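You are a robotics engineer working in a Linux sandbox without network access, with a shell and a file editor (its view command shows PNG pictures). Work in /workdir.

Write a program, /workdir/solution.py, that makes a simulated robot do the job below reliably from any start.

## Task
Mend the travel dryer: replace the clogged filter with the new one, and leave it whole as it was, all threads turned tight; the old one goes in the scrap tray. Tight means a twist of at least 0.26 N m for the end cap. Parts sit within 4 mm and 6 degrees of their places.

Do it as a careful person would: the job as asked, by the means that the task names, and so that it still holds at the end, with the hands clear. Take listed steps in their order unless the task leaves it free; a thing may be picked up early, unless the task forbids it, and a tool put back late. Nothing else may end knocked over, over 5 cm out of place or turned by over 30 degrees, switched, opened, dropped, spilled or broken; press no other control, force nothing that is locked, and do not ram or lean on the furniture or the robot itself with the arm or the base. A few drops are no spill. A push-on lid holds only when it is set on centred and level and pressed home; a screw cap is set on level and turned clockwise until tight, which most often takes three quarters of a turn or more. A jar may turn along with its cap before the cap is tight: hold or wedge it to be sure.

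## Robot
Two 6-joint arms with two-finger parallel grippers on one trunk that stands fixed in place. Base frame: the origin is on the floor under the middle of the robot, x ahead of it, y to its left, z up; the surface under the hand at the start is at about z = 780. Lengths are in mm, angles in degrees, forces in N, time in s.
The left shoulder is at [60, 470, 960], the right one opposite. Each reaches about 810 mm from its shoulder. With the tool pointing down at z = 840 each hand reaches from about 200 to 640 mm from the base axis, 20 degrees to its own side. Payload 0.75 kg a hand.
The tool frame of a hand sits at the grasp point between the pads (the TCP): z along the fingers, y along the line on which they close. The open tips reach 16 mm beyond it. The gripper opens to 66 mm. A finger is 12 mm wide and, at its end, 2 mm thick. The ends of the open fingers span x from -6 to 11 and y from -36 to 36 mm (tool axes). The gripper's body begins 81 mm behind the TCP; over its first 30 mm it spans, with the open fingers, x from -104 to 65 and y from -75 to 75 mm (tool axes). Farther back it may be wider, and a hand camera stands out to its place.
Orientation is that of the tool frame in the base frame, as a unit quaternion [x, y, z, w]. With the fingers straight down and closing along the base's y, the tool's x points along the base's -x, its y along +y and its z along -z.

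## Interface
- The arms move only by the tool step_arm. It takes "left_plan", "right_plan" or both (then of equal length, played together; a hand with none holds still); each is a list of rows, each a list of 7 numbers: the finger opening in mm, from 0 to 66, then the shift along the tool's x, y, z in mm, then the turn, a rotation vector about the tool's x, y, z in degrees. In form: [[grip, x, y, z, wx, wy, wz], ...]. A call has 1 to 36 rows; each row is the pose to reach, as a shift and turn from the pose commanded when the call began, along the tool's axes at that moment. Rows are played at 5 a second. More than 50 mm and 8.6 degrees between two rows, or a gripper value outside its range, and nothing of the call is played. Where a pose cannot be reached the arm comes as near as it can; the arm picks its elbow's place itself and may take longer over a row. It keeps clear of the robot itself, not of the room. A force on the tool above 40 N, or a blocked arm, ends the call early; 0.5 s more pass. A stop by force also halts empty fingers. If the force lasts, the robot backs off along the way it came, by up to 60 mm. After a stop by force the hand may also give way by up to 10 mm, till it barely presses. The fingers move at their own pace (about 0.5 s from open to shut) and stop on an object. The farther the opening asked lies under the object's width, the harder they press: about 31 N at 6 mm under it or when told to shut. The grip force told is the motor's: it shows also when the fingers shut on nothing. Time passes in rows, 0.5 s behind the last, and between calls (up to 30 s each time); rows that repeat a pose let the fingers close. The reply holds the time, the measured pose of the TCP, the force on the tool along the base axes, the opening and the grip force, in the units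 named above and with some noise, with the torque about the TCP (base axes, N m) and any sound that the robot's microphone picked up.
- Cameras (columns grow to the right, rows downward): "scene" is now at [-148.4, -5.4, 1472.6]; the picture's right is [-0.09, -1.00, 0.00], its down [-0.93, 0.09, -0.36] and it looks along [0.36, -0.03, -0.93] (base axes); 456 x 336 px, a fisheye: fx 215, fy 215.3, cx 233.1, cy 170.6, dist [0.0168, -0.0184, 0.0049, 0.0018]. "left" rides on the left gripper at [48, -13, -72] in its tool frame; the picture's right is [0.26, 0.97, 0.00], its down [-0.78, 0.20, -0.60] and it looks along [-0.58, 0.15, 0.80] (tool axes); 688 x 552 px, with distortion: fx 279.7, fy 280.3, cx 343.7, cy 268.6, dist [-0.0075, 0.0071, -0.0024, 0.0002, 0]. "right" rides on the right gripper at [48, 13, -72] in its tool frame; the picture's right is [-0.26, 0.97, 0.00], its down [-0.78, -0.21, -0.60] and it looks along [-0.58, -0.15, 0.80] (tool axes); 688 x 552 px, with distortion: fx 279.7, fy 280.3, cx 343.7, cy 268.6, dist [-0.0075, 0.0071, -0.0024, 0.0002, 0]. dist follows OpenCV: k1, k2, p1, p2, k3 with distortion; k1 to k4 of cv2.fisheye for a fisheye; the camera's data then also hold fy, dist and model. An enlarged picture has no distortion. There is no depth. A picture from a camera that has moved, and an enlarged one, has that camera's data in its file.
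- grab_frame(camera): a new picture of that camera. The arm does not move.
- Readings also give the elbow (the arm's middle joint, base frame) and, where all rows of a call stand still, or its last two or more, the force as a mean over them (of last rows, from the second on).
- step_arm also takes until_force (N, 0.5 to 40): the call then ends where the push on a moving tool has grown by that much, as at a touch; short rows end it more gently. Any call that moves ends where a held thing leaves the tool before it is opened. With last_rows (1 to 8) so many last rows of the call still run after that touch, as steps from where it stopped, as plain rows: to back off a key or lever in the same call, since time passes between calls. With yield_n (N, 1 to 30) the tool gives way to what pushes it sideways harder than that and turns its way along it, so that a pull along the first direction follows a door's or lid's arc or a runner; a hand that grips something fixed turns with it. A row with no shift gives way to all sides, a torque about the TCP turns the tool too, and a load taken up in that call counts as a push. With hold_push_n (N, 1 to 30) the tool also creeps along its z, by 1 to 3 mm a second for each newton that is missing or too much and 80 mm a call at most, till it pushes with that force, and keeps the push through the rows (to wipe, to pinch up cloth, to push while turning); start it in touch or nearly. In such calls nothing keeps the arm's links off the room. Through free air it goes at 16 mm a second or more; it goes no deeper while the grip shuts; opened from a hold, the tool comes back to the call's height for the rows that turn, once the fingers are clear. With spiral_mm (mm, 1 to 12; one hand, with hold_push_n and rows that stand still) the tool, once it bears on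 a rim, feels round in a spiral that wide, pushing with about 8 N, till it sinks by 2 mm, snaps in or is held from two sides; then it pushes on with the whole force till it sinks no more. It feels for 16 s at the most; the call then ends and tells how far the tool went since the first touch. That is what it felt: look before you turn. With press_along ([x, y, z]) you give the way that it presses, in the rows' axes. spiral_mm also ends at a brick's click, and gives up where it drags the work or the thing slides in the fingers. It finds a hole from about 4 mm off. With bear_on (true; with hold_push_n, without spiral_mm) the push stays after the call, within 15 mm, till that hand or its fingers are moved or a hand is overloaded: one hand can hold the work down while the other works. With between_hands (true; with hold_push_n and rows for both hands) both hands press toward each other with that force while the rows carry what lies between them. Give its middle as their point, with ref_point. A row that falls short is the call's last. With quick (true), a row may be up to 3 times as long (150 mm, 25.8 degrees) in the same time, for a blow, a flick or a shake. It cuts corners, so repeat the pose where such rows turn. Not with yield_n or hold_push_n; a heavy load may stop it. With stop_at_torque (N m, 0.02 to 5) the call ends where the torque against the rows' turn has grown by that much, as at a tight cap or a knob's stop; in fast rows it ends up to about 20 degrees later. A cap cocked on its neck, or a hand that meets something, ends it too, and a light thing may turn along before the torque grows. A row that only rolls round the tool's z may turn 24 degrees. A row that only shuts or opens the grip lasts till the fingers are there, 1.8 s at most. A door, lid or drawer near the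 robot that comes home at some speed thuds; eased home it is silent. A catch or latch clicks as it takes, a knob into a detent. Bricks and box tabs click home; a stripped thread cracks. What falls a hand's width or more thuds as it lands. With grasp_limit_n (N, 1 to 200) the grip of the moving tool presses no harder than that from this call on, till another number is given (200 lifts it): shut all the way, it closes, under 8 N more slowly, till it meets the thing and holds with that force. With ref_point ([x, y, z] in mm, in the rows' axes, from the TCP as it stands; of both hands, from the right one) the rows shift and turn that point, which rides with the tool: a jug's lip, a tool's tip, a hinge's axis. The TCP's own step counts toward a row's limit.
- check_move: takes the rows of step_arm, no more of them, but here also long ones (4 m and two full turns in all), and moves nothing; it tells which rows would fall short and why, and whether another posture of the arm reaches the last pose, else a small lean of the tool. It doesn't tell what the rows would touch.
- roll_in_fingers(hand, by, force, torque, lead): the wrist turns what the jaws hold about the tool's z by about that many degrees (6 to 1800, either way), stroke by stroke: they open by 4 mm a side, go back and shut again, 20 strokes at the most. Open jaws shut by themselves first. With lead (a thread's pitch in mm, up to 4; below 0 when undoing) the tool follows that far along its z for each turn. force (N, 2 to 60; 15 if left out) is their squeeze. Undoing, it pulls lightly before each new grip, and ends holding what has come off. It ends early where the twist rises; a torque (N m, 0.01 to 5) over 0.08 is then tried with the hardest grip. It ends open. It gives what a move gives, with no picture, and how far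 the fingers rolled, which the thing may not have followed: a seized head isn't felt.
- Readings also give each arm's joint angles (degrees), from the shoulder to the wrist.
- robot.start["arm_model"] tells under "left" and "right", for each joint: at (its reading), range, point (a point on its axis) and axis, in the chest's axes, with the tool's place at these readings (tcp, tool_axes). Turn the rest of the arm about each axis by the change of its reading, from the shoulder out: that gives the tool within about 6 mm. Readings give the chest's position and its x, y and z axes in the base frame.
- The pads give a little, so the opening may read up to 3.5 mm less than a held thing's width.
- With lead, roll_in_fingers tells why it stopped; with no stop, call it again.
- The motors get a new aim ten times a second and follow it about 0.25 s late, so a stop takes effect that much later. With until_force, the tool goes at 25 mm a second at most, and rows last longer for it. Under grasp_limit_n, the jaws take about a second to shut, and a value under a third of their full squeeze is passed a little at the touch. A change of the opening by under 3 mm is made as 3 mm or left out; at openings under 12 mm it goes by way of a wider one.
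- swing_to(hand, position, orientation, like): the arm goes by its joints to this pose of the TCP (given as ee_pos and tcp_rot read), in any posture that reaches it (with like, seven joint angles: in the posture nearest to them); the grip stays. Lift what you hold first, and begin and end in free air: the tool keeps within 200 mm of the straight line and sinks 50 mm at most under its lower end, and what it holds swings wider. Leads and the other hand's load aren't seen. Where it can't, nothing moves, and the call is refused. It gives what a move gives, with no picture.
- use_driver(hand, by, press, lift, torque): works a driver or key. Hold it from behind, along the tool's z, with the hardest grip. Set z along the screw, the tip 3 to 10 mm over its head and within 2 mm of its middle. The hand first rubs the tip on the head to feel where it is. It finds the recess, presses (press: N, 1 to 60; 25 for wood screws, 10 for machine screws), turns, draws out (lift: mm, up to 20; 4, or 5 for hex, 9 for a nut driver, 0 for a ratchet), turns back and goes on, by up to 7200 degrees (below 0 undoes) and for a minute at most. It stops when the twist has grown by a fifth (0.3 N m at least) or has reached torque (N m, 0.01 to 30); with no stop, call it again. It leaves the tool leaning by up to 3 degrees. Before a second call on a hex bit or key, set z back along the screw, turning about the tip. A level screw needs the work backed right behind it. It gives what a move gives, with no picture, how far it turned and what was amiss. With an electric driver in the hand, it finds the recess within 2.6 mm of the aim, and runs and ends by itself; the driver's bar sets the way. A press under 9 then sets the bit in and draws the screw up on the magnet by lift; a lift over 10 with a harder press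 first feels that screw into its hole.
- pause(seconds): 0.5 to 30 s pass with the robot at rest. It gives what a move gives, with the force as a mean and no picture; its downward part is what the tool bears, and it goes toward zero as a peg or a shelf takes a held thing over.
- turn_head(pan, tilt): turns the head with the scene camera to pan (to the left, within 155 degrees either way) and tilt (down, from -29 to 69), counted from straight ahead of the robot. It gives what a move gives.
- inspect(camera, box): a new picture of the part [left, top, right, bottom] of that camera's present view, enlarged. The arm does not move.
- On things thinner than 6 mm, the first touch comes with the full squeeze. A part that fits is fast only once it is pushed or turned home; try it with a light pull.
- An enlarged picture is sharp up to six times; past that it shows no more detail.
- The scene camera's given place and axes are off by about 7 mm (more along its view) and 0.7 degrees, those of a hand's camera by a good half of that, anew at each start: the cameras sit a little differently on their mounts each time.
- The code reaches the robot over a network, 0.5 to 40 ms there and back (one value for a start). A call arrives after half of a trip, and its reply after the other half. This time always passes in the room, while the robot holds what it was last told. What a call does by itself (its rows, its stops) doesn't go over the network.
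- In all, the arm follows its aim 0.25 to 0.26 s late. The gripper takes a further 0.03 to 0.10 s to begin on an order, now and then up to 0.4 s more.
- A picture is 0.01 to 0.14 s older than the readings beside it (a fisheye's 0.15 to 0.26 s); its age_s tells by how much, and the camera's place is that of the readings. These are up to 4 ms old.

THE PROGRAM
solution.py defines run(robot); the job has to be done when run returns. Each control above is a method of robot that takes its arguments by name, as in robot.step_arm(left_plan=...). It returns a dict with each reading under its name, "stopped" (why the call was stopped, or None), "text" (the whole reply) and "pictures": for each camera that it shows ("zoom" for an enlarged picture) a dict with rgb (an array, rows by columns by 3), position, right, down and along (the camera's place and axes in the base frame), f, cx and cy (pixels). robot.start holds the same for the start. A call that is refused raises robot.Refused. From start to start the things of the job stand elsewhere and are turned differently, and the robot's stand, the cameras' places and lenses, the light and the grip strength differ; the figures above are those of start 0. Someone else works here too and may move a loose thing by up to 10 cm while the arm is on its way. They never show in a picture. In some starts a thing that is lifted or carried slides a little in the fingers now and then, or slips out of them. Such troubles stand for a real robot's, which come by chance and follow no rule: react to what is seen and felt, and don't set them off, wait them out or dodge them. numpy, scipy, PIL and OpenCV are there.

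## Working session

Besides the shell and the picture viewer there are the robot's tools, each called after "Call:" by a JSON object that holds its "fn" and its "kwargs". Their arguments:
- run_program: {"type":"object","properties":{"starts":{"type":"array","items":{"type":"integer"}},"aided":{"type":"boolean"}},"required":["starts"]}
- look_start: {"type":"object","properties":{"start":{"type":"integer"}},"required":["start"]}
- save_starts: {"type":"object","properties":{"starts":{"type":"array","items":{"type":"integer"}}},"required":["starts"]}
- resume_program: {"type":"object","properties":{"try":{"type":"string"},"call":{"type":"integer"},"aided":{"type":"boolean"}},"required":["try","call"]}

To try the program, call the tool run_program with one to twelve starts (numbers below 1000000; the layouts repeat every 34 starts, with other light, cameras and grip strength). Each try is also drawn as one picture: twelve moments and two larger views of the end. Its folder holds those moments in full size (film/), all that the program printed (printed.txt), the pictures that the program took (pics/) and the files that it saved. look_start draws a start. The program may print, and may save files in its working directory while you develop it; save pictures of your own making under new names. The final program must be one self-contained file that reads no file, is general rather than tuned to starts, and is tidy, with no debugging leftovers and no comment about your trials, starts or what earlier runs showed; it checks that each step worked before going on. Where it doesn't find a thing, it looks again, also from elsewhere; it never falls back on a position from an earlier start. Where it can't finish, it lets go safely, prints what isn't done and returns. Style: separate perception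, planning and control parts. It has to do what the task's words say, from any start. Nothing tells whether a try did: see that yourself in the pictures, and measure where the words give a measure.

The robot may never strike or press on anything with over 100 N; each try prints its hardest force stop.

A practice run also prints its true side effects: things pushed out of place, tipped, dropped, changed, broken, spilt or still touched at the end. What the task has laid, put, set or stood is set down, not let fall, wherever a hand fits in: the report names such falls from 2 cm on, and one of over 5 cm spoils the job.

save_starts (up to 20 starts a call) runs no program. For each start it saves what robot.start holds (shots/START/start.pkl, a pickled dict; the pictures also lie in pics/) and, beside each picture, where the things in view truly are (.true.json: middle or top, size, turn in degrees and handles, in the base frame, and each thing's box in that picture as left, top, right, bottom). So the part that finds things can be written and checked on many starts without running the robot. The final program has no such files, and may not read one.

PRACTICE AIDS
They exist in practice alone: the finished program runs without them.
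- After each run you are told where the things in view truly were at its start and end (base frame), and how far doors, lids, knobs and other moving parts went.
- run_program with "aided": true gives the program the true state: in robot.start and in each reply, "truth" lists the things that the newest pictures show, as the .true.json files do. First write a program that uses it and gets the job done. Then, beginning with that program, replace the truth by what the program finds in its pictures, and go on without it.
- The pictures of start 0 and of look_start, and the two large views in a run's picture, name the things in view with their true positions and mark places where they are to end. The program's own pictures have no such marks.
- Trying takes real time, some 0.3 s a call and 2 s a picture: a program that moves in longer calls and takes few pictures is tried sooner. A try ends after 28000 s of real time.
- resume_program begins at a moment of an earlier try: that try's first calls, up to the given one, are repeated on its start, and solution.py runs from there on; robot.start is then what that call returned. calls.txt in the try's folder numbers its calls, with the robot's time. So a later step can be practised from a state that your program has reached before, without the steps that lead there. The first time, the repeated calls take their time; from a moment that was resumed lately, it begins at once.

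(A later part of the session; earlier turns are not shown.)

```bash
cd /workdir && ls dev && wc -l dev/p_*.py && cat dev/mk.sh dev/x_dev.py
```

```text
base.py
fing.pkl
fing0.py
fing1.py
lg.py
mk.sh
mkx.sh
mont.py
old_job1.py
ov.py
p_arm.py
p_finger.py
p_head.py
p_job.py
p_plan.py
p_round.py
p_scene.py
p_shapes.py
p_view.py
sh.sh
t1.py
t10.py
t2.py
t3.py
t4.py
t5.py
t6.py
t7.py
t8.py
t9.py
tl.py
truth.py
x1.py
x2.py
x3.py
x4.py
x5.py
x6.py
x7.py
x_base.py
x_dev.py
y1.py
y2.py
y3.py
y4.py
y5.py
y6.py
y7.py
y8.py
  222 dev/p_arm.py
   66 dev/p_finger.py
   48 dev/p_head.py
  456 dev/p_job.py
  128 dev/p_plan.py
  152 dev/p_round.py
  130 dev/p_scene.py
   51 dev/p_shapes.py
  112 dev/p_view.py
 1365 total
#!/bin/bash
# mk.sh [extra files]: final build without arguments; "x_dev.py" adds the logging hooks
cd /workdir/dev; cat p_head.py p_view.py p_finger.py p_round.py p_shapes.py p_scene.py p_plan.py p_arm.py p_job.py "$@" > ../solution.py; python3 -m pyflakes ../solution.py 2>/dev/null; python3 -m py_compile ../solution.py


# ---- dev hooks
import pickle, functools, os, traceback, inspect as _inspect
np.set_printoptions(precision=1, suppress=True, linewidth=220)
_LOG = []; _T = {}; _N = [0]; _OUT = open('dev.txt', 'w'); _DEPTH = [0]; _JOB = [None]
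def _p(*a): print('%3d' % _N[0] + ' ' * _DEPTH[0], *a, file=_OUT, flush=True)
_call = Rig.call
def _c(self, name, **kw):
    r = _call(self, name, **kw); _N[0] += 1
    for t in r.get('truth', []) or []:
        if 'centre' in t: _T[t['name']] = t
    extra = [l for l in r.get('text', '').split('\n') if l.strip() and not l.startswith(('left_', 'right_', 'chest', 'head', 'time_s', 'left joints', 'right joints'))] if name == 'step_arm' else []
    if extra: _p('!', *extra)
    if name in ('inspect', 'grab_frame'):
        for pic in r['pictures'].values(): _LOG.append(dict(n=_N[0], cam=kw['camera'], pic=pic, read={k: v for k, v in self.readings.items() if k not in ('pictures', 'text', 'truth')}, truth=dict(_T), fits=[]))
    return r
Rig.call = _c
def _dump(f): return dict(rims=f.shape.rims, walls=f.shape.walls, solids=f.shape.solids, origin=f.origin.copy(), axis=f.axis.copy(), q=f.quality)
_locate = locate
def locate(view, guess, *a, **k):
    f = _locate(view, guess, *a, **k); who = _inspect.stack()[1].function
    if view.blockers and who != 'onto_level':
        _LOG[-1]['view'] = (view.position, view.axes)
        _LOG[-1]['fits'].append(dict(who=who, guess=_dump(guess), fit=_dump(f), args=a, blockers=[_dump(b) if isinstance(b, Placed) else (b.tcp, b.axes, b.opening) for b in view.blockers]))
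        arm = _JOB[0].arms[_LOG[-1]['cam']]; t = f.relative_to(*arm.pose)
        _p('#%d' % (len(_LOG) - 1), who, 'q%.2f' % f.quality, f.origin, 'd', f.origin - guess.origin, 'tilt', swing(UP, f.axis)[:2], 'tool', t.origin, swing(-UP, t.axis)[:2])
    return f
def _state(arm):
    r = arm.rig.readings; s = arm.side
    return '%s t%.0f' % (s[0], r['time_s']), arm.pose[0], 'F', r[s + '_wrist_force'], 'M', r[s + '_moment'], 'w', r[s + '_grip_width'], r[s + '_grip_force'], 'sw%.0f' % arm.swivel
def _wrap(cls, name, before=None, after=None):
    fn = getattr(cls, name, None)
    if fn is None: return
    @functools.wraps(fn)
    def w(self, *a, **k):
        if before: before(self, name, a)
        _DEPTH[0] += 1
        try: r = fn(self, *a, **k)
        except Trouble as e:
            if not hasattr(e, 'shown'): e.shown = 1; _p('RAISED', name, repr(e), _truth())
            raise
        finally: _DEPTH[0] -= 1
        if after: after(self, name, a, r)
        return r
    setattr(cls, name, w)
def _short(x): return x.name if isinstance(x, Part) else x.side if isinstance(x, Arm) else x.origin if isinstance(x, Placed) else x
def _truth():
    return ' '.join('%s%s/%s/%s' % (k, [int(v) for v in _T[n]['centre']], int(_T[n]['yaw']), _T[n].get('tilt')) for k, n in (('cap', 'end cap'), ('cov', 'mesh cover'), ('old', 'clogged filter'), ('new', 'new filter'), ('dry', 'cordless travel dryer')) if n in _T).replace(', ', ',')
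for _n in [n for n, f in vars(Job).items() if callable(f) and not n.startswith(('_', 'place_of', 'use', 'overviews', 'look_for', 'draw_off', 'next_step', 'grip_anew', 'reach_round', 'take', 'carry_stance'))]:
    _wrap(Job, _n, lambda s, n, a: _p('>', n, *[_short(x) for x in a if not callable(x)]), lambda s, n, a, r: _p('<', n, _short(r) if r is not None else '', _truth() if n in ('lift', 'set_down', 'put_on', 'fit', 'screw_on', 'survey', 'search') else '') if r is not None or n in ('lift', 'set_down', 'fit', 'screw_on', 'survey', 'search') else None)
_wrap(Arm, 'creep', None, lambda s, n, a, r: _p('creep', r, 'err', s.pose[0] - a[0], '%.1f' % np.linalg.norm(turn_vector(a[1] @ s.pose[1].T)), *_state(s)))
for _n in ('spin', 'touch_down', 'grip'): _wrap(Arm, _n, None, lambda s, n, a, r: _p(n, *[round(float(x), 1) for x in a if np.isscalar(x)], *_state(s), _truth()[:28] if n == 'grip' else ''))
_wrap(Arm, 'calibrate', None, lambda s, n, a, r: _p('calib %.2f' % r, s.camera.position))
_wrap(Arm, 'learn_tilt', None, lambda s, n, a, r: _p('tilt', s.tilt))
_init = Job.__init__
def _i(self, robot): _JOB[0] = self; _init(self, robot)
Job.__init__ = _i
_run = run
def run(robot):
    try: _run(robot)
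    except Exception: _p(traceback.format_exc()); print(traceback.format_exc()[-300:])
    finally: pickle.dump(_LOG, open('log.pkl', 'wb'))
```

```bash
cd /workdir && cat dev/p_head.py dev/p_view.py dev/p_finger.py dev/p_round.py dev/p_shapes.py
```

```text
from dataclasses import dataclass

import cv2
import numpy as np
from scipy.spatial.transform import Rotation

UP = np.array([0.0, 0.0, 1.0])


def unit(v):
    return np.asarray(v, float) / np.linalg.norm(v)


def turn(vector):
    """Rotation matrix of a rotation vector in degrees."""
    return Rotation.from_rotvec(np.asarray(vector, float), degrees=True).as_matrix()


def turn_vector(matrix):
    return Rotation.from_matrix(matrix).as_rotvec(degrees=True)


def swing(a, b):
    """Rotation vector (degrees) of the shortest turn from direction a to direction b."""
    normal = np.cross(a, b)
    sine = np.linalg.norm(normal)
    return normal * np.degrees(np.arctan2(sine, np.dot(a, b))) / max(sine, 1e-12)


def angle_between(a, b):
    return float(np.linalg.norm(swing(a, b)))


def circle(radius, count):
    """Points on a level circle round the origin."""
    angles = np.linspace(0, 2 * np.pi, count, endpoint=False)
    return radius * np.column_stack([np.cos(angles), np.sin(angles), 0 * angles])


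def level_distance(a, b):
    return float(np.linalg.norm((np.asarray(a) - b)[:2]))


def frame_about(axis):
    """Rotation matrix whose third column is the axis."""
    x = unit(np.cross(np.eye(3)[np.argmin(np.abs(axis))], axis))
    return np.column_stack([x, np.cross(axis, x), axis])


class View:
    """A picture with its camera model, placed in the base frame or in a tool frame."""

    def __init__(self, picture, position=None, axes=None):
        self.rgb = np.asarray(picture["rgb"], np.float32)
        self.position = np.array(picture["position"] if position is None else position, float)
        self.axes = picture_axes(picture) if axes is None else axes
        self.focal = np.array([picture["f"], picture.get("fy", picture["f"])], float)
        self.centre = np.array([picture["cx"], picture["cy"]], float)
        self.dist = picture.get("dist")
        self.fisheye = picture.get("model") == "fisheye"
        self.size = np.array(self.rgb.shape[1::-1])
        self.blockers = []
        self.smooth = cv2.GaussianBlur(self.rgb, (0, 0), 0.8)
        self.grey = self.smooth.mean(axis=2)
        self.red = self.smooth[..., 0] - self.smooth[..., 1]

    def project(self, points):
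        local = (np.asarray(points, float) - self.position) @ self.axes.T
        xy, depth = local[..., :2], local[..., 2:]
        radius = np.maximum(np.linalg.norm(xy, axis=-1, keepdims=True), 1e-9)
        if self.fisheye:
            theta = np.arctan2(radius, depth)
            xy = xy / radius * theta * np.polyval([*self.dist[::-1], 1], theta ** 2)
        else:
            xy = xy / np.maximum(depth, 1.0)
            if self.dist is not None:
                k1, k2, p1, p2 = self.dist[:4]
                x, y = xy[..., :1], xy[..., 1:]
                r2 = np.minimum(x * x + y * y, 4.0)
                xy = xy * (1 + k1 * r2 + k2 * r2 * r2) + np.concatenate(
                    [2 * p1 * x * y + p2 * (r2 + 2 * x * x), p1 * (r2 + 2 * y * y) + 2 * p2 * x * y], -1)
        return self.centre + self.focal * xy

    def rays(self, pixels):
        """Unit directions through pixels."""
        xy = ((np.asarray(pixels, float) - self.centre) / self.focal).reshape(-1, 1, 2)
        if self.dist is not None:
            undistort = cv2.fisheye.undistortPoints if self.fisheye else cv2.undistortPoints
            xy = undistort(xy, np.eye(3), np.asarray(self.dist, float))
        rays = np.column_stack([xy.reshape(-1, 2), np.ones(len(xy))]) @ self.axes
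        return (rays / np.linalg.norm(rays, axis=1, keepdims=True)).reshape(np.shape(pixels)[:-1] + (3,))

    def contains(self, pixels, margin=3):
        return np.all((pixels > margin) & (pixels < self.size - 1 - margin), axis=-1)

    def normals(self, points, tangents, outwards):
        """Pixels of edge points, and the edges' unit normals there, pointing to the outward side."""
        pixels = self.project(points)
        along = self.project(points + 0.05 * tangents) - pixels
        normals = np.column_stack([-along[:, 1], along[:, 0]])
        normals /= np.maximum(np.linalg.norm(normals, axis=1, keepdims=True), 1e-9)
        side = np.sum(normals * (self.project(points + 0.05 * outwards) - pixels), axis=1)
        return pixels, normals * np.where(side < 0, -1.0, 1.0)[:, None]

    def jacobian(self, points, normals, pivot):
        """How far the points move along the normals (pixels) per mm of shift and per degree about the pivot."""
        pixels = self.project(points)
        shift = np.column_stack([np.sum((self.project(points + step) - pixels) * normals, axis=1) * 100
                                 for step in np.eye(3) * 0.01])
        return np.hstack([shift, np.cross(points - pivot, shift) * np.pi / 180])


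def picture_axes(picture):
    return Rotation.from_matrix([picture["right"], picture["down"], picture["along"]]).as_matrix()


def sample(image, pixels):
    """Bilinear values of an image at an array of pixels."""
    grid = np.asarray(pixels, np.float32).reshape(len(pixels), -1, 2)
    values = cv2.remap(image, grid, None, cv2.INTER_LINEAR, borderMode=cv2.BORDER_REPLICATE)
    return values.reshape(np.shape(pixels)[:-1] + image.shape[2:])


# What changes across an edge, seen from inside outward.
ANY, DARK_INSIDE, RED_INSIDE, RED_OUTSIDE = range(4)


def edge_response(cue, grey_step, red_step):
    signed = (cue == DARK_INSIDE) * grey_step + (1.0 * (cue == RED_OUTSIDE) - (cue == RED_INSIDE)) * red_step
    return signed + (cue == ANY) * np.sqrt(grey_step ** 2 + 0.5 * red_step ** 2)


def find_edges(view, pixels, normals, cues, reach):
    """Offset along each normal to the best matching edge within reach, and that edge's contrast."""
    offsets = np.arange(-reach - 2.0, reach + 2.01, 0.5)
    tangents = np.column_stack([-normals[:, 1], normals[:, 0]])
    grid = (pixels[:, None, None] + offsets[None, :, None, None] * normals[:, None, None]
            + np.array([-2.0, -1.0, 0.0, 1.0, 2.0])[None, None, :, None] * tangents[:, None, None])
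    grey, red = (sample(image, grid).mean(axis=2) for image in (view.grey, view.red))
    response = edge_response(cues[:, None], grey[:, 4:] - grey[:, :-4], red[:, 4:] - red[:, :-4])
    offsets, level = offsets[2:-2], grey[:, 2:-2] + 25
    middle = response[:, 1:-1]
    peak = (middle >= response[:, :-2]) & (middle > response[:, 2:])
    merit = np.sqrt(np.clip(middle / level[:, 1:-1], 0, 0.4)) * np.exp(-0.5 * (offsets[1:-1] / reach) ** 2) * peak
    rows, best = np.arange(len(pixels)), merit.argmax(axis=1) + 1
    before, at, after = (response[rows, best + k] for k in (-1, 0, 1))
    fraction = np.clip(0.5 * (after - before) / np.maximum(2 * at - before - after, 1e-6), -0.5, 0.5)
    contrast = np.where(merit.max(axis=1) > 0, at / level[rows, best], 0.0)
    return offsets[best] + 0.5 * fraction, contrast


def robust_step(jacobian, offsets, weights, scale, prior_weight, prior_pull):
    """Gauss-Newton step that discounts offsets beyond the scale, with a diagonal prior."""
    step = np.zeros(jacobian.shape[1])
    for _ in range(4):
        w = weights / (1 + ((offsets - jacobian @ step) / scale) ** 2) ** 2 / max(scale, 1.0) ** 2
        step = np.linalg.solve(jacobian.T @ (jacobian * w[:, None]) + np.diag(prior_weight),
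                               jacobian.T @ (w * offsets) + prior_weight * prior_pull)
    return step


# Outline of the finger on the tool's +y side, with y counted from its pad: start, end, outward direction.
FINGER_EDGES = [((8.89, 3.17, 14.92), (16.64, 19.02, -22.74), (1, 0, 0)),
                ((9.62, -0.06, 15.92), (-0.91, -0.06, 15.96), (0, -1, 0.3)),
                ((-0.91, -0.06, 15.96), (-22.23, 5.88, -42.74), (-1, -1, 0))]
FINGER_HULL = np.array([[11, -0.5, 17], [-2, -0.5, 17], [11, 4, 17], [-2, 4, 17],
                        [21, 0, -40], [21, 32, -40], [-24, 4, -45], [-24, 25, -45]], float)
TIP_REACH = 16.0


def finger_points(local, opening, side):
    return (np.asarray(local, float) + [0, opening / 2, 0]) * [1, side, 1]


def finger_outline(opening):
    points, tangents, outwards = [], [], []
    for side in (-1, 1):
        for (start, end, outward), fractions in zip(FINGER_EDGES, (
                np.linspace(0.04, 0.9, 24), np.linspace(0.2, 0.85, 10), np.linspace(0.04, 0.9, 24))):
            start, end = finger_points(start, opening, side), finger_points(end, opening, side)
            points.append(start + np.outer(fractions, end - start))
            tangents.append(np.tile(unit(end - start), (len(fractions), 1)))
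            outwards.append(np.tile(np.multiply(outward, [1, side, 1]), (len(fractions), 1)))
    return np.vstack(points), np.vstack(tangents), np.vstack(outwards)


def calibrate_mount(view, opening):
    """Move a tool-frame view till the open fingers' outline fits. Returns the share of it that was matched."""
    points, tangents, outwards = finger_outline(opening)
    given_position, given_axes = view.position.copy(), view.axes.copy()
    normals = view.normals(points, tangents, outwards)[1]
    shade = cv2.GaussianBlur(np.log(view.grey + 10), (0, 0), view.focal[0] / 140)
    across, along = np.arange(-9, 9.1, 1.0), np.arange(-14, 14.1, 3.5)
    shifts = np.stack(np.meshgrid(across, across, along), -1).reshape(-1, 3) @ view.axes
    pixels = view.project(points[None] - shifts[:, None])
    gap = normals * view.focal[0] / 95
    contrast = np.clip(sample(shade, pixels + gap) - sample(shade, pixels - gap), -0.3, 0.6)
    view.position = given_position + shifts[np.argmax((contrast * view.contains(pixels)).sum(axis=1))]
    cues = np.full(len(points), DARK_INSIDE)
    for reach in (10, 8, 6, 4, 3, 2, 2):
        pixels, normals = view.normals(points, tangents, outwards)
        offsets, contrast = find_edges(view, pixels, normals, cues, reach)
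        seen = view.contains(pixels) & (contrast > 0.08)
        pull = np.r_[given_position - view.position, turn_vector(given_axes.T @ view.axes)]
        step = robust_step(-view.jacobian(points, normals, view.position), offsets, seen * 1.0, reach / 3,
                           np.array([0.02, 0.02, 0.02, 1.5, 1.5, 1.5]), pull)
        view.position = view.position + step[:3]
        view.axes = view.axes @ turn(step[3:]).T
    return float(np.mean((seen & (np.abs(offsets) < 1.0))[view.contains(pixels)]))


class Fingers:
    """A hand's fingers, as something that hides things from its camera."""

    def __init__(self, tcp, axes, opening):
        self.tcp, self.axes, self.opening = tcp, axes, opening

    def hides(self, points, view):
        pixels = view.project(points)
        hidden = np.zeros(len(points), bool)
        for side in (-1, 1):
            corners = view.project(self.tcp + finger_points(FINGER_HULL, self.opening, side) @ self.axes.T)
            hull = cv2.convexHull(corners.astype(np.float32))
            for i in np.flatnonzero(side * (points - self.tcp) @ self.axes[:, 1] > self.opening / 2 - 1.0):
                hidden[i] |= cv2.pointPolygonTest(hull, tuple(map(float, pixels[i])), True) > -4
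        return hidden

class Shape:
    """A body of revolution about z.

    rims: circles (radius, z, cue); walls: conical outlines (r0, z0, r1, z1, cue);
    solids: tubes (bore radius, r0, z0, r1, z1) that hide what lies behind them.
    """

    def __init__(self, rims=(), walls=(), solids=()):
        self.rims, self.walls, self.solids = list(rims), list(walls), list(solids)

    def raised(self, dz):
        return Shape([(r, z + dz, cue) for r, z, cue in self.rims],
                     [(r0, z0 + dz, r1, z1 + dz, cue) for r0, z0, r1, z1, cue in self.walls],
                     [(bore, r0, z0 + dz, r1, z1 + dz) for bore, r0, z0, r1, z1 in self.solids])

    def __add__(self, other):
        return Shape(self.rims + other.rims, self.walls + other.walls, self.solids + other.solids)

    def hides(self, points, eye):
        """Which lines of sight from the eye to the points (own frame) cross a solid."""
        sight = eye - points
        rise = np.where(np.abs(sight[:, 2]) < 1e-6, 1e-6, sight[:, 2])
        nearest = -np.sum(points[:, :2] * sight[:, :2], axis=1) / np.maximum(np.sum(sight[:, :2] ** 2, axis=1), 1e-9)
        hidden = np.zeros(len(points), bool)
        for bore, r0, z0, r1, z1 in self.solids:
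            ends = np.clip([(z0 + 0.05 - points[:, 2]) / rise, (z1 - 0.05 - points[:, 2]) / rise], 0, 1)
            first, last = ends.min(axis=0), ends.max(axis=0)
            probes = points + np.array([first, last, np.clip(nearest, first, last)])[..., None] * sight
            radii = np.hypot(probes[..., 0], probes[..., 1])
            inside = radii < np.interp(probes[..., 2], [z0, z1], [r0, r1]) - 0.05
            hidden |= (last > first) & inside.any(axis=0) & (radii.max(axis=0) > bore + 0.05)
        return hidden

    def outline(self, eye):
        """Edge points seen from the eye (own frame), with tangents, outward directions and cues."""
        bearing, distance = np.arctan2(eye[1], eye[0]), max(np.hypot(eye[0], eye[1]), 1e-6)
        pieces = []
        for radius, z, cue in self.rims:
            phi = bearing + np.linspace(0, 2 * np.pi, int(radius * 2.5) + 12, endpoint=False)
            radial = np.column_stack([np.cos(phi), np.sin(phi), 0 * phi])
            pieces.append((radial * radius + UP * z, np.cross(UP, radial), radial, cue))
        for r0, z0, r1, z1, cue in self.walls:
            t = np.tile(np.linspace(0.15, 0.85, int(abs(z1 - z0) / 2.5) + 1), 2)
            radius, z, slope = r0 + t * (r1 - r0), z0 + t * (z1 - z0), (r1 - r0) / (z1 - z0)
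            cosine = (radius + slope * (eye[2] - z)) / distance
            phi = bearing + np.arccos(np.clip(cosine, -1, 1)) * np.repeat([-1, 1], len(t) // 2)
            radial = np.column_stack([np.cos(phi), np.sin(phi), 0 * phi])
            keep = np.abs(cosine) < 0.95
            pieces.append(((radial * radius[:, None] + np.outer(z, UP))[keep], (radial * slope + UP)[keep],
                           radial[keep], cue))
        points, tangents, outwards = (np.vstack([piece[k] for piece in pieces]) for k in range(3))
        cues = np.concatenate([np.full(len(piece[0]), piece[3]) for piece in pieces])
        seen = ~self.hides(points, eye)
        return points[seen], tangents[seen], outwards[seen], cues[seen]


class Placed:
    """A shape at a place: its origin, its axis, and how well a picture bore it out (0 to 1)."""

    def __init__(self, shape, origin, axis, quality=0.0):
        self.shape, self.origin, self.axis = shape, np.array(origin, float), unit(axis)
        self.quality = quality

    def at(self, height):
        return self.origin + height * self.axis

    def moved(self, shift, axes):
        return Placed(self.shape, shift + axes @ self.origin, axes @ self.axis, self.quality)

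    def relative_to(self, tcp, axes):
        return self.moved(-axes.T @ tcp, axes.T)

    def hides(self, points, view):
        frame = frame_about(self.axis)
        return self.shape.hides((points - self.origin) @ frame, (view.position - self.origin) @ frame)

    def edges(self, view):
        frame = frame_about(self.axis)
        points, tangents, outwards, cues = self.shape.outline((view.position - self.origin) @ frame)
        points = points @ frame.T + self.origin
        pixels, normals = view.normals(points, tangents @ frame.T, outwards @ frame.T)
        keep = view.contains(pixels)
        for blocker in view.blockers:
            keep &= ~blocker.hides(points, view)
        return points[keep], pixels[keep], normals[keep], cues[keep]


def refine(view, start, prior, shift_sigma, tilt_sigma, reaches):
    """Pull a placed shape onto the picture's edges."""
    fit = Placed(start.shape, start.origin, start.axis)
    stiffness = np.r_[np.full(3, 1 / shift_sigma ** 2), np.full(3, 1 / tilt_sigma ** 2)]
    for reach in reaches:
        points, pixels, normals, cues = fit.edges(view)
        if len(points) < 20:
            fit.quality = 0.0
            return fit
        offsets, contrast = find_edges(view, pixels, normals, cues, reach)
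        weights = np.clip((contrast - 0.02) / 0.06, 0, 1)
        fit.quality = float(np.mean(weights * np.exp(-0.5 * (offsets / 0.9) ** 2)))
        pull = np.r_[prior.origin - fit.origin, swing(fit.axis, prior.axis)]
        step = robust_step(view.jacobian(points, normals, fit.origin), offsets, weights, reach / 2, stiffness, pull)
        fit.origin, fit.axis = fit.origin + step[:3], turn(step[3:]) @ fit.axis
    return fit


def likely_places(view, guess, radius, depth, count):
    """The placings within radius (across the picture) and depth (along the sight) whose outline meets most edges."""
    sight = guess.origin - view.position
    distance = np.linalg.norm(sight)
    shrink = max(1.0, 0.8 * view.focal[0] / distance)
    shifts = np.arange(-int(radius), int(radius) + 1.0)
    grey, red = (cv2.GaussianBlur(cv2.resize(image, None, fx=1 / shrink, fy=1 / shrink, interpolation=cv2.INTER_AREA),
                                  (0, 0), 0.8) for image in (view.grey, view.red))
    slopes = np.pad([cv2.Sobel(image, cv2.CV_32F, *order) / 4 / (grey + 25)
                     for image in (grey, red) for order in ((1, 0), (0, 1))], ((0, 0), (1, 1), (1, 1)))
    found = []
    for further in np.linspace(-depth, depth, 2 * int(depth / distance / 0.045) + 3):
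        trial = Placed(guess.shape, guess.origin + sight / distance * further, guess.axis)
        points, pixels, normals, cues = trial.edges(view)
        scales = view.focal[0] / ((points - view.position) @ view.axes[2])
        score = np.zeros((len(shifts), len(shifts)), np.float32)
        for pixel, scale, (nx, ny), cue in zip(pixels, scales, normals, cues):
            columns, rows = ((pixel[:, None] + scale * shifts + 0.5) / shrink + 1).astype(int)
            gx, gy, rx, ry = slopes.take(rows, axis=1, mode="clip").take(columns, axis=2, mode="clip")
            across = edge_response(cue, gx * nx + gy * ny, rx * nx + ry * ny)
            score += np.clip(across - 0.5 * np.abs(gx * ny - gy * nx), -0.03, 0.12)
        score = cv2.GaussianBlur(score, (0, 0), 0.7) / max(len(pixels), 30)
        peaks = np.argwhere(score == cv2.dilate(score, np.ones((7, 7))))
        for row, column in peaks[np.argsort(-score[tuple(peaks.T)])[:count]]:
            origin = trial.origin + shifts[[column, row]] @ view.axes[:2]
            found.append((score[row, column], Placed(guess.shape, origin, guess.axis)))
    return [placed for _, placed in sorted(found, key=lambda item: -item[0])[:count]]


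def locate(view, guess, radius, depth, tilt_sigma, count=5):
    """Best fit of a shape within radius (sideways) and depth (along the view) of a guess."""
    def best_from(starts, reaches):
        fits = [refine(view, start, guess, max(radius, depth), tilt_sigma, reaches) for start in starts]
        return max(fits, key=lambda fit: fit.quality)

    best = best_from([guess] + likely_places(view, guess, radius, depth, count), (9, 7, 5, 4, 3, 2, 2))
    sight = unit(best.origin - view.position)
    up = unit(best.axis - sight * (best.axis @ sight))
    for _ in range(3):
        # Rims that lie close together are easily mistaken for each other, so try the neighbouring places too.
        before = best.quality
        nudges = [0 * up, 2 * up, -2 * up, 4 * sight + up, 4 * sight - up, -4 * sight + up, -4 * sight - up]
        best = best_from([Placed(best.shape, best.origin + nudge, best.axis) for nudge in nudges], (6, 4, 3, 2, 2))
        if best.quality < before + 0.03:
            break
    return best


# The dryer's shapes count z from the top of its body, the loose parts' from their undersides.
BODY = Shape(rims=[(28.4, -0.5, RED_INSIDE), (28.9, -4.1, RED_INSIDE), (29.1, -6.5, RED_OUTSIDE),
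                   (22.3, -92.3, RED_INSIDE)],
             walls=[(28.8, -50, 28.8, -8, RED_INSIDE), (28.1, -65, 29.0, -53, RED_INSIDE),
                    (26.0, -80, 28.3, -65, RED_INSIDE)],
             solids=[(0, 28.3, -50, 28.3, -0.6), (0, 27.8, -65, 28.4, -50), (0, 25.7, -80, 27.8, -65),
                     (0, 22.2, -92.3, 25.7, -80)])
SPIGOT = Shape(rims=[(12.3, 0, RED_OUTSIDE)], walls=[(12.6, 1, 12.6, 20, RED_OUTSIDE)], solids=[(0, 12.1, 0, 12.1, 21)])
THREAD = Shape(rims=[(8.95, 31.5, ANY), (10.4, 29.4, ANY)], solids=[(0, 9.9, 21, 9.9, 29.4), (0, 9.9, 29.4, 8.85, 31.5)])
FILTER_SHAPE = Shape(rims=[(22.85, 21.3, ANY), (13.1, 21.3, ANY), (22.95, 0, ANY), (13.05, 0, ANY)],
                     walls=[(23.05, 1, 23.05, 21, ANY)], solids=[(13.2, 22.75, 0, 22.75, 21.3)])
COVER_SHAPE = Shape(rims=[(25.55, 24.1, ANY), (12.0, 24.1, ANY), (12.0, 22.1, ANY), (26.4, 0, ANY)],
                    walls=[(26.45, 1, 26.45, 21, ANY)], solids=[(12.1, 25.45, 22.1, 25.45, 24.1), (24, 26.2, 0, 26.2, 22.1)])
CAP_SHAPE = Shape(rims=[(27.4, 13.9, ANY), (28.6, 1.3, DARK_INSIDE)], walls=[(28.65, 1.5, 28.65, 12, DARK_INSIDE)],
                  solids=[(0, 28.4, 1.3, 28.4, 12), (0, 28.4, 12, 27.3, 13.9)])

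TABLE = 780.0
BODY_TOP = TABLE + 140
THREAD_TOP = 31.5
HANDLE_HEIGHT = TABLE + 105
TRAY_FLOOR = TABLE + 4
TRAY_SIZE = np.array([130.0, 110.0])
TRAY_HUES, DRYER_HUES = (-0.1, 0.115), (0.115, 0.3)


@dataclass(frozen=True)
class Part:
    name: str
    shape: Shape
    width: float        # between the pads
    height: float
    pinch: float        # height at which it is gripped
    seat: float         # of its underside over the body's top, when fitted
    tone: tuple         # least and greatest brightness of its top, the table's being 1
    squeeze: float


CAP = Part("end cap", CAP_SHAPE, 55.7, 14.0, 10.0, 24.0, (0.0, 0.55), 25)
COVER = Part("mesh cover", COVER_SHAPE, 52.2, 24.1, 16.0, 0.0, (0.4, 1.5), 15)
OLD_FILTER = Part("clogged filter", FILTER_SHAPE, 44.5, 21.3, 15.0, 0.0, (0.0, 0.62), 15)
NEW_FILTER = Part("new filter", FILTER_SHAPE, 44.5, 21.3, 15.0, 0.0, (0.62, 2.0), 15)


def dryer_shape(fitted):
    """The dryer with these parts on it, innermost first."""
    shape = BODY + SPIGOT + THREAD
    for part in fitted:
        shape += part.shape.raised(part.seat)
    return shape
```

```bash
cd /workdir && cat dev/p_scene.py dev/p_plan.py
```

```text
class TopView:
    """Pictures resampled onto level planes, in colours relative to the table top's."""

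    STEP = 2.0

    def __init__(self, views, low, high):
        self.views = views
        self.xy = np.stack(np.meshgrid(*(np.arange(a, b, self.STEP) for a, b in zip(low, high)), indexing="ij"), -1)
        self.white = np.ones(3)
        colours = self.colours(TABLE).reshape(-1, 3)
        colours = colours[(colours.min(axis=1) > 0.7 * colours.max(axis=1))]
        self.white = np.median(colours[colours[:, 1] >= np.percentile(colours[:, 1], 50)], axis=0)

    def colours(self, z):
        points = np.dstack([self.xy, np.full(self.xy.shape[:2], z)])
        total, weight = 0.0, 1e-6
        for view in self.views:
            pixels = view.project(points)
            share = np.clip(np.minimum(pixels, view.size - 1 - pixels).min(axis=-1, keepdims=True), 0, 20)
            total, weight = total + share * sample(view.smooth, pixels), weight + share
        return (total / weight / self.white).astype(np.float32)

    def painted(self, z, hues):
        """Where the colour is a strong red within these hues (0 is red, 1 yellow)."""
        red, green, blue = np.moveaxis(self.colours(z), -1, 0)
        hue = (green - blue) / np.maximum(red - blue, 0.02)
        return (red - green > 0.16 * (red + green + 0.08)) & (hue > hues[0]) & (hue < hues[1])

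    def disc(self, radius):
        span = np.arange(-int(radius / self.STEP), int(radius / self.STEP) + 1) * self.STEP
        return (np.hypot(span[:, None], span) <= radius).astype(np.uint8)

    def mean_within(self, image, radius):
        disc = self.disc(radius)
        return cv2.filter2D(image.astype(np.float32), -1, disc / disc.sum(), borderType=cv2.BORDER_CONSTANT)

    def value(self, image, xy):
        return sample(image.astype(np.float32), ((np.asarray(xy) - self.xy[0, 0]) / self.STEP)[..., ::-1])

    def peaks(self, score, count):
        cells = np.argwhere(score == cv2.dilate(score, self.disc(12)))
        return [self.xy[tuple(cell)] for cell in cells[np.argsort(-score[tuple(cells.T)])[:count]]]

    def best_view(self, point):
        return min(self.views, key=lambda view: np.abs(view.project(point) / view.size - 0.5).max())


def find_dryer(top, fitted):
    """The dryer's body as a placed shape, or None."""
    upright = np.prod([top.mean_within(top.painted(BODY_TOP - depth, DRYER_HUES), 18) for depth in (55, 80, 100)], axis=0)
    fits = []
    for xy in top.peaks(cv2.GaussianBlur(upright, (0, 0), 2), 3):
        guess = Placed(dryer_shape(fitted), [*xy, BODY_TOP], UP)
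        fits.append(onto_level(top.best_view(guess.origin), guess, 25))
    best = max(fits, key=lambda fit: fit.quality)
    return best if best.quality > 0.3 else None


def onto_level(view, guess, radius):
    """Fit a far, upright thing, and take its distance from the known height at which it stands."""
    fit = locate(view, guess, radius, 8, 0.5, count=3)
    sight = fit.origin - view.position
    fit.origin = view.position + sight * (guess.origin[2] - view.position[2]) / sight[2]
    return fit


def find_handle(top, dryer):
    """Level direction in which the dryer's handle stands out."""
    directions = circle(1, 120)
    along = dryer.origin + directions[:, None] * np.arange(50, 140, 4)[:, None]
    orange = top.value(top.mean_within(top.painted(HANDLE_HEIGHT, DRYER_HUES), 14), along[..., :2])
    return directions[orange.mean(axis=1).argmax()]


def find_tray(top):
    """Middle of the red tray's floor, or None."""
    red = cv2.morphologyEx(top.painted(TABLE + 20, TRAY_HUES).astype(np.uint8), cv2.MORPH_OPEN, top.disc(4))
    count, labels, stats, _ = cv2.connectedComponentsWithStats(cv2.morphologyEx(red, cv2.MORPH_CLOSE, top.disc(12)))
    for label in 1 + np.argsort(-stats[1:, cv2.CC_STAT_AREA])[:3]:
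        middle, size, _ = cv2.minAreaRect(top.xy[labels == label].astype(np.float32))
        if np.all(np.abs(np.sort(size)[::-1] - TRAY_SIZE) < 28):
            return np.array([*middle, TRAY_FLOOR])
    return None


def ring_score(top, part):
    """How well the edges round each place follow the circles of the part's top."""
    shade = np.log(top.colours(TABLE + part.height + 4) + 0.15)
    gx, gy = (cv2.Sobel(shade, cv2.CV_32F, *order) / 8 for order in ((0, 1), (1, 0)))
    strength = (gx * gx + gy * gy).sum(axis=2) + 0.03 ** 2
    fields = (gx * gx - gy * gy).sum(axis=2) / strength, 2 * (gx * gy).sum(axis=2) / strength
    x, y = np.meshgrid(*[np.arange(-17, 18) * top.STEP] * 2, indexing="ij")
    radii = [radius for radius, z, _ in part.shape.rims if z > part.height - 1]
    rings = sum(np.exp(-0.5 * ((np.hypot(x, y) - radius) / 1.3) ** 2) for radius in radii)
    angle = 2 * np.arctan2(y, x)
    return sum(cv2.filter2D(field, -1, rings * wave / rings.sum()) for field, wave in zip(fields, (np.cos(angle), np.sin(angle))))


def find_parts(top, part):
    """Things that look like the part, standing upright on or just over the table; the most alike first."""
    tone = top.colours(TABLE + part.height + 4).mean(axis=2)
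    fits = [onto_level(top.best_view([*xy, TABLE]), Placed(part.shape, [*xy, TABLE + 4], UP), 6)
            for xy in top.peaks(ring_score(top, part), 8)
            if part.tone[0] <= np.median(top.value(tone, xy + circle(18, 16)[:, :2])) <= part.tone[1]]
    return sorted((fit for fit in fits if fit.quality > 0.35), key=lambda fit: -fit.quality)


def lies_in_tray(view, point):
    """Whether the floor round this point, as far as it is seen, has the tray's colour."""
    points = point + np.vstack([circle(radius, 36) for radius in (30, 35, 40)])
    seen = view.contains(view.project(points))
    for blocker in view.blockers:
        seen &= ~blocker.hides(points, view)
    red, green, _ = sample(view.smooth, view.project(points)).T
    painted = seen & (red - green > 0.16 * (red + green))
    if painted.sum() < 15:
        return False
    return (seen & ~painted & (green > 0.8 * np.median(red[painted]))).sum() < 0.25 * painted.sum()


def free_room(top):
    """For each place, the distance to the nearest spot that isn't seen to be bare table."""
    colours = cv2.GaussianBlur(top.colours(TABLE), (0, 0), 0.8)
    grey = colours.mean(axis=2)
    shade = np.log(colours + 0.05)
    edge = np.hypot(cv2.Sobel(shade, cv2.CV_32F, 1, 0), cv2.Sobel(shade, cv2.CV_32F, 0, 1)).max(axis=2) / 8
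    bare = (grey > 0.5) & (np.ptp(colours, axis=2) < 0.12 * grey) & (edge < 0.06)
    return cv2.distanceTransform(np.pad(bare, 1).astype(np.uint8), cv2.DIST_L2, 5)[1:-1, 1:-1] * top.STEP


# ======================================================================================================================
# Planning
# ======================================================================================================================

SHOULDERS = {"left": np.array([60.0, 470.0, 960.0]), "right": np.array([60.0, -470.0, 960.0])}
HAND_LENGTH = 200.0                     # from the wrist to the TCP
ARM_SPAN = (250.0, 596.0)               # usable distances from the shoulder to the wrist
PINCH = np.array([0.0, 0.0, 9.0])       # tool point that goes on a gripped part's axis
TRAVEL_HEIGHT = TABLE + 235
HAND_BOXES = np.array([[[-14, -50, -25], [15, 50, 16]], [[-24, -65, -66], [21, 65, -25]],
                       [[-25, -77, -111], [25, 77, -66]], [[-110, -30, -135], [0, 30, -65]],
                       [[25, -28, -95], [65, 28, -58]], [[-35, -35, -235], [35, 35, -111]]], float)


def bearing(side, point):
    offset = np.asarray(point)[:2] - SHOULDERS[side][:2]
    return np.degrees(np.arctan2(offset[1], offset[0]))


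def nearest_first(point):
    return sorted(SHOULDERS, key=lambda side: np.linalg.norm(point - SHOULDERS[side]))


@dataclass(frozen=True)
class Stance:
    """How a hand stands over a place: leaning outward, and swivelled from the line through its shoulder."""
    side: str
    lean: float
    swivel: float = 0.0

    def axes(self, point, axis=UP):
        heading = bearing(self.side, point) + self.swivel
        return turn(swing(UP, axis)) @ turn(UP * heading) @ turn([0, -self.lean, 0]) @ np.diag([-1.0, 1.0, -1.0])

    def pose(self, point, axis=UP):
        """The tool pose that pinches at this point."""
        axes = self.axes(point, axis)
        return point - axes @ PINCH, axes

    def vantage(self, point):
        """A pose above this point, from which the camera sees it aslant."""
        tcp, axes = self.pose(point + 60 * UP)
        return tcp + axes[:, 0] * max(30 - 1.5 * self.lean, 0), axes


def in_reach(side, tcp, axes, spare=0.0):
    span = np.linalg.norm(tcp - HAND_LENGTH * axes[:, 2] - SHOULDERS[side])
    return ARM_SPAN[0] <= span <= ARM_SPAN[1] - spare


def leaned_into_reach(side, tcp, axes):
    """The pose, leaned outward as far as the arm needs to get there."""
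    across = turn(UP * bearing(side, tcp)) @ [0, -1.0, 0]
    options = [turn(across * lean) @ axes for lean in range(0, 42, 3)]
    return tcp, next((option for option in options if in_reach(side, tcp, option, 6)), axes)


def dryer_obstacle(dryer, handle):
    """Balls (x, y, z, radius) that enclose the dryer and the stand's post."""
    foot = np.append(dryer.origin[:2], 0.0)
    return np.array([[*(foot + UP * z), 30] for z in np.arange(TABLE + 20, BODY_TOP + 20, 15)]
                    + [[*(foot + UP * HANDLE_HEIGHT + handle * out), 18] for out in range(30, 145, 10)]
                    + [[*(foot + UP * z + handle * 105), 15] for z in np.arange(TABLE + 15, HANDLE_HEIGHT, 15)])


def clearance(tcp, axes, balls):
    """Least gap between the balls and the hand on its way straight down to this pose."""
    local = (balls[:, None, :3] - tcp - np.outer(range(0, 120, 20), UP)) @ axes
    outside = np.maximum(HAND_BOXES[:, 0] - local[:, :, None], local[:, :, None] - HAND_BOXES[:, 1])
    return (np.linalg.norm(np.maximum(outside, 0), axis=-1).min(axis=(1, 2)) - balls[:, 3]).min()


def rated_stance(side, lean, point, balls):
    """The best stance with this lean at a point on the dryer or near the table, and its merit; None if there is none."""
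    if point[2] > BODY_TOP - 20:
        stance = Stance(side, lean)
        return (0.0, stance) if in_reach(side, *stance.pose(point + 40 * UP), 10) else None
    options = []
    for swivel in range(-120, 121, 15):
        stance = Stance(side, lean, swivel)
        pose = stance.pose(point)
        gap = clearance(*pose, balls) if in_reach(side, *pose, 4) else 0.0
        if gap > 12:
            options.append((min(gap - 40, 0) - 0.1 * abs(swivel), stance))
    return max(options, key=lambda option: option[0], default=None)


def plan_carry(source, target, balls):
    """The stance in which to take a part at one point so that it can be set upright at another, or None."""
    options = []
    for side in SHOULDERS:
        for lean in range(0, 41, 5):
            take, put = (rated_stance(side, lean, point, balls) for point in (source, target))
            if take and put:
                options.append((take[0] + put[0] - 0.4 * abs(lean - 20), take[1]))
    return max(options, key=lambda option: option[0], default=(0, None))[1]


def plan_strokes(point, tilts):
    """Stances for turning the cap at this point, best first, with how far the hand can swivel to either side."""
    for lean, sweep in ((0, 155), (12, 60), (16, 60), (20, 55), (25, 50), (30, 45), (35, 40), (40, 30)):
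        for side in nearest_first(point):
            poses = [Stance(side, lean, swivel).pose(point + 8 * UP) for swivel in (-sweep, sweep)]
            if all(in_reach(side, tcp, tilts[side].T @ axes, 10) for tcp, axes in poses):
                yield Stance(side, lean), sweep


def plan_parking(side, lean, part, spots, balls):
    """The best of these spots (merit, place) for this hand to stand the part on, or None."""
    best = (-np.inf, None)
    for merit, spot in sorted(spots, key=lambda item: -item[0]):
        if merit <= best[0]:
            break
        rating = rated_stance(side, lean, spot + part.pinch * UP, balls)
        if rating and merit + 2 * rating[0] > best[0]:
            best = merit + 2 * rating[0], spot
    return best[1]


def parking_spots(top, dryer, taken):
    """Bare places on the table, with their merit: best are roomy ones near the dryer and near the robot."""
    room, xy = free_room(top)[::8, ::8].ravel(), top.xy[::8, ::8].reshape(-1, 2)
    for place in taken:
        room = np.minimum(room, np.linalg.norm(xy - place[:2], axis=1) - 45)
    merit = np.minimum(room, 70) - 0.1 * np.abs(np.linalg.norm(xy - dryer[:2], axis=1) - 220) - 0.15 * xy[:, 0]
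    return [(merit[i], np.append(xy[i], TABLE)) for i in np.flatnonzero(room > 42)]
```

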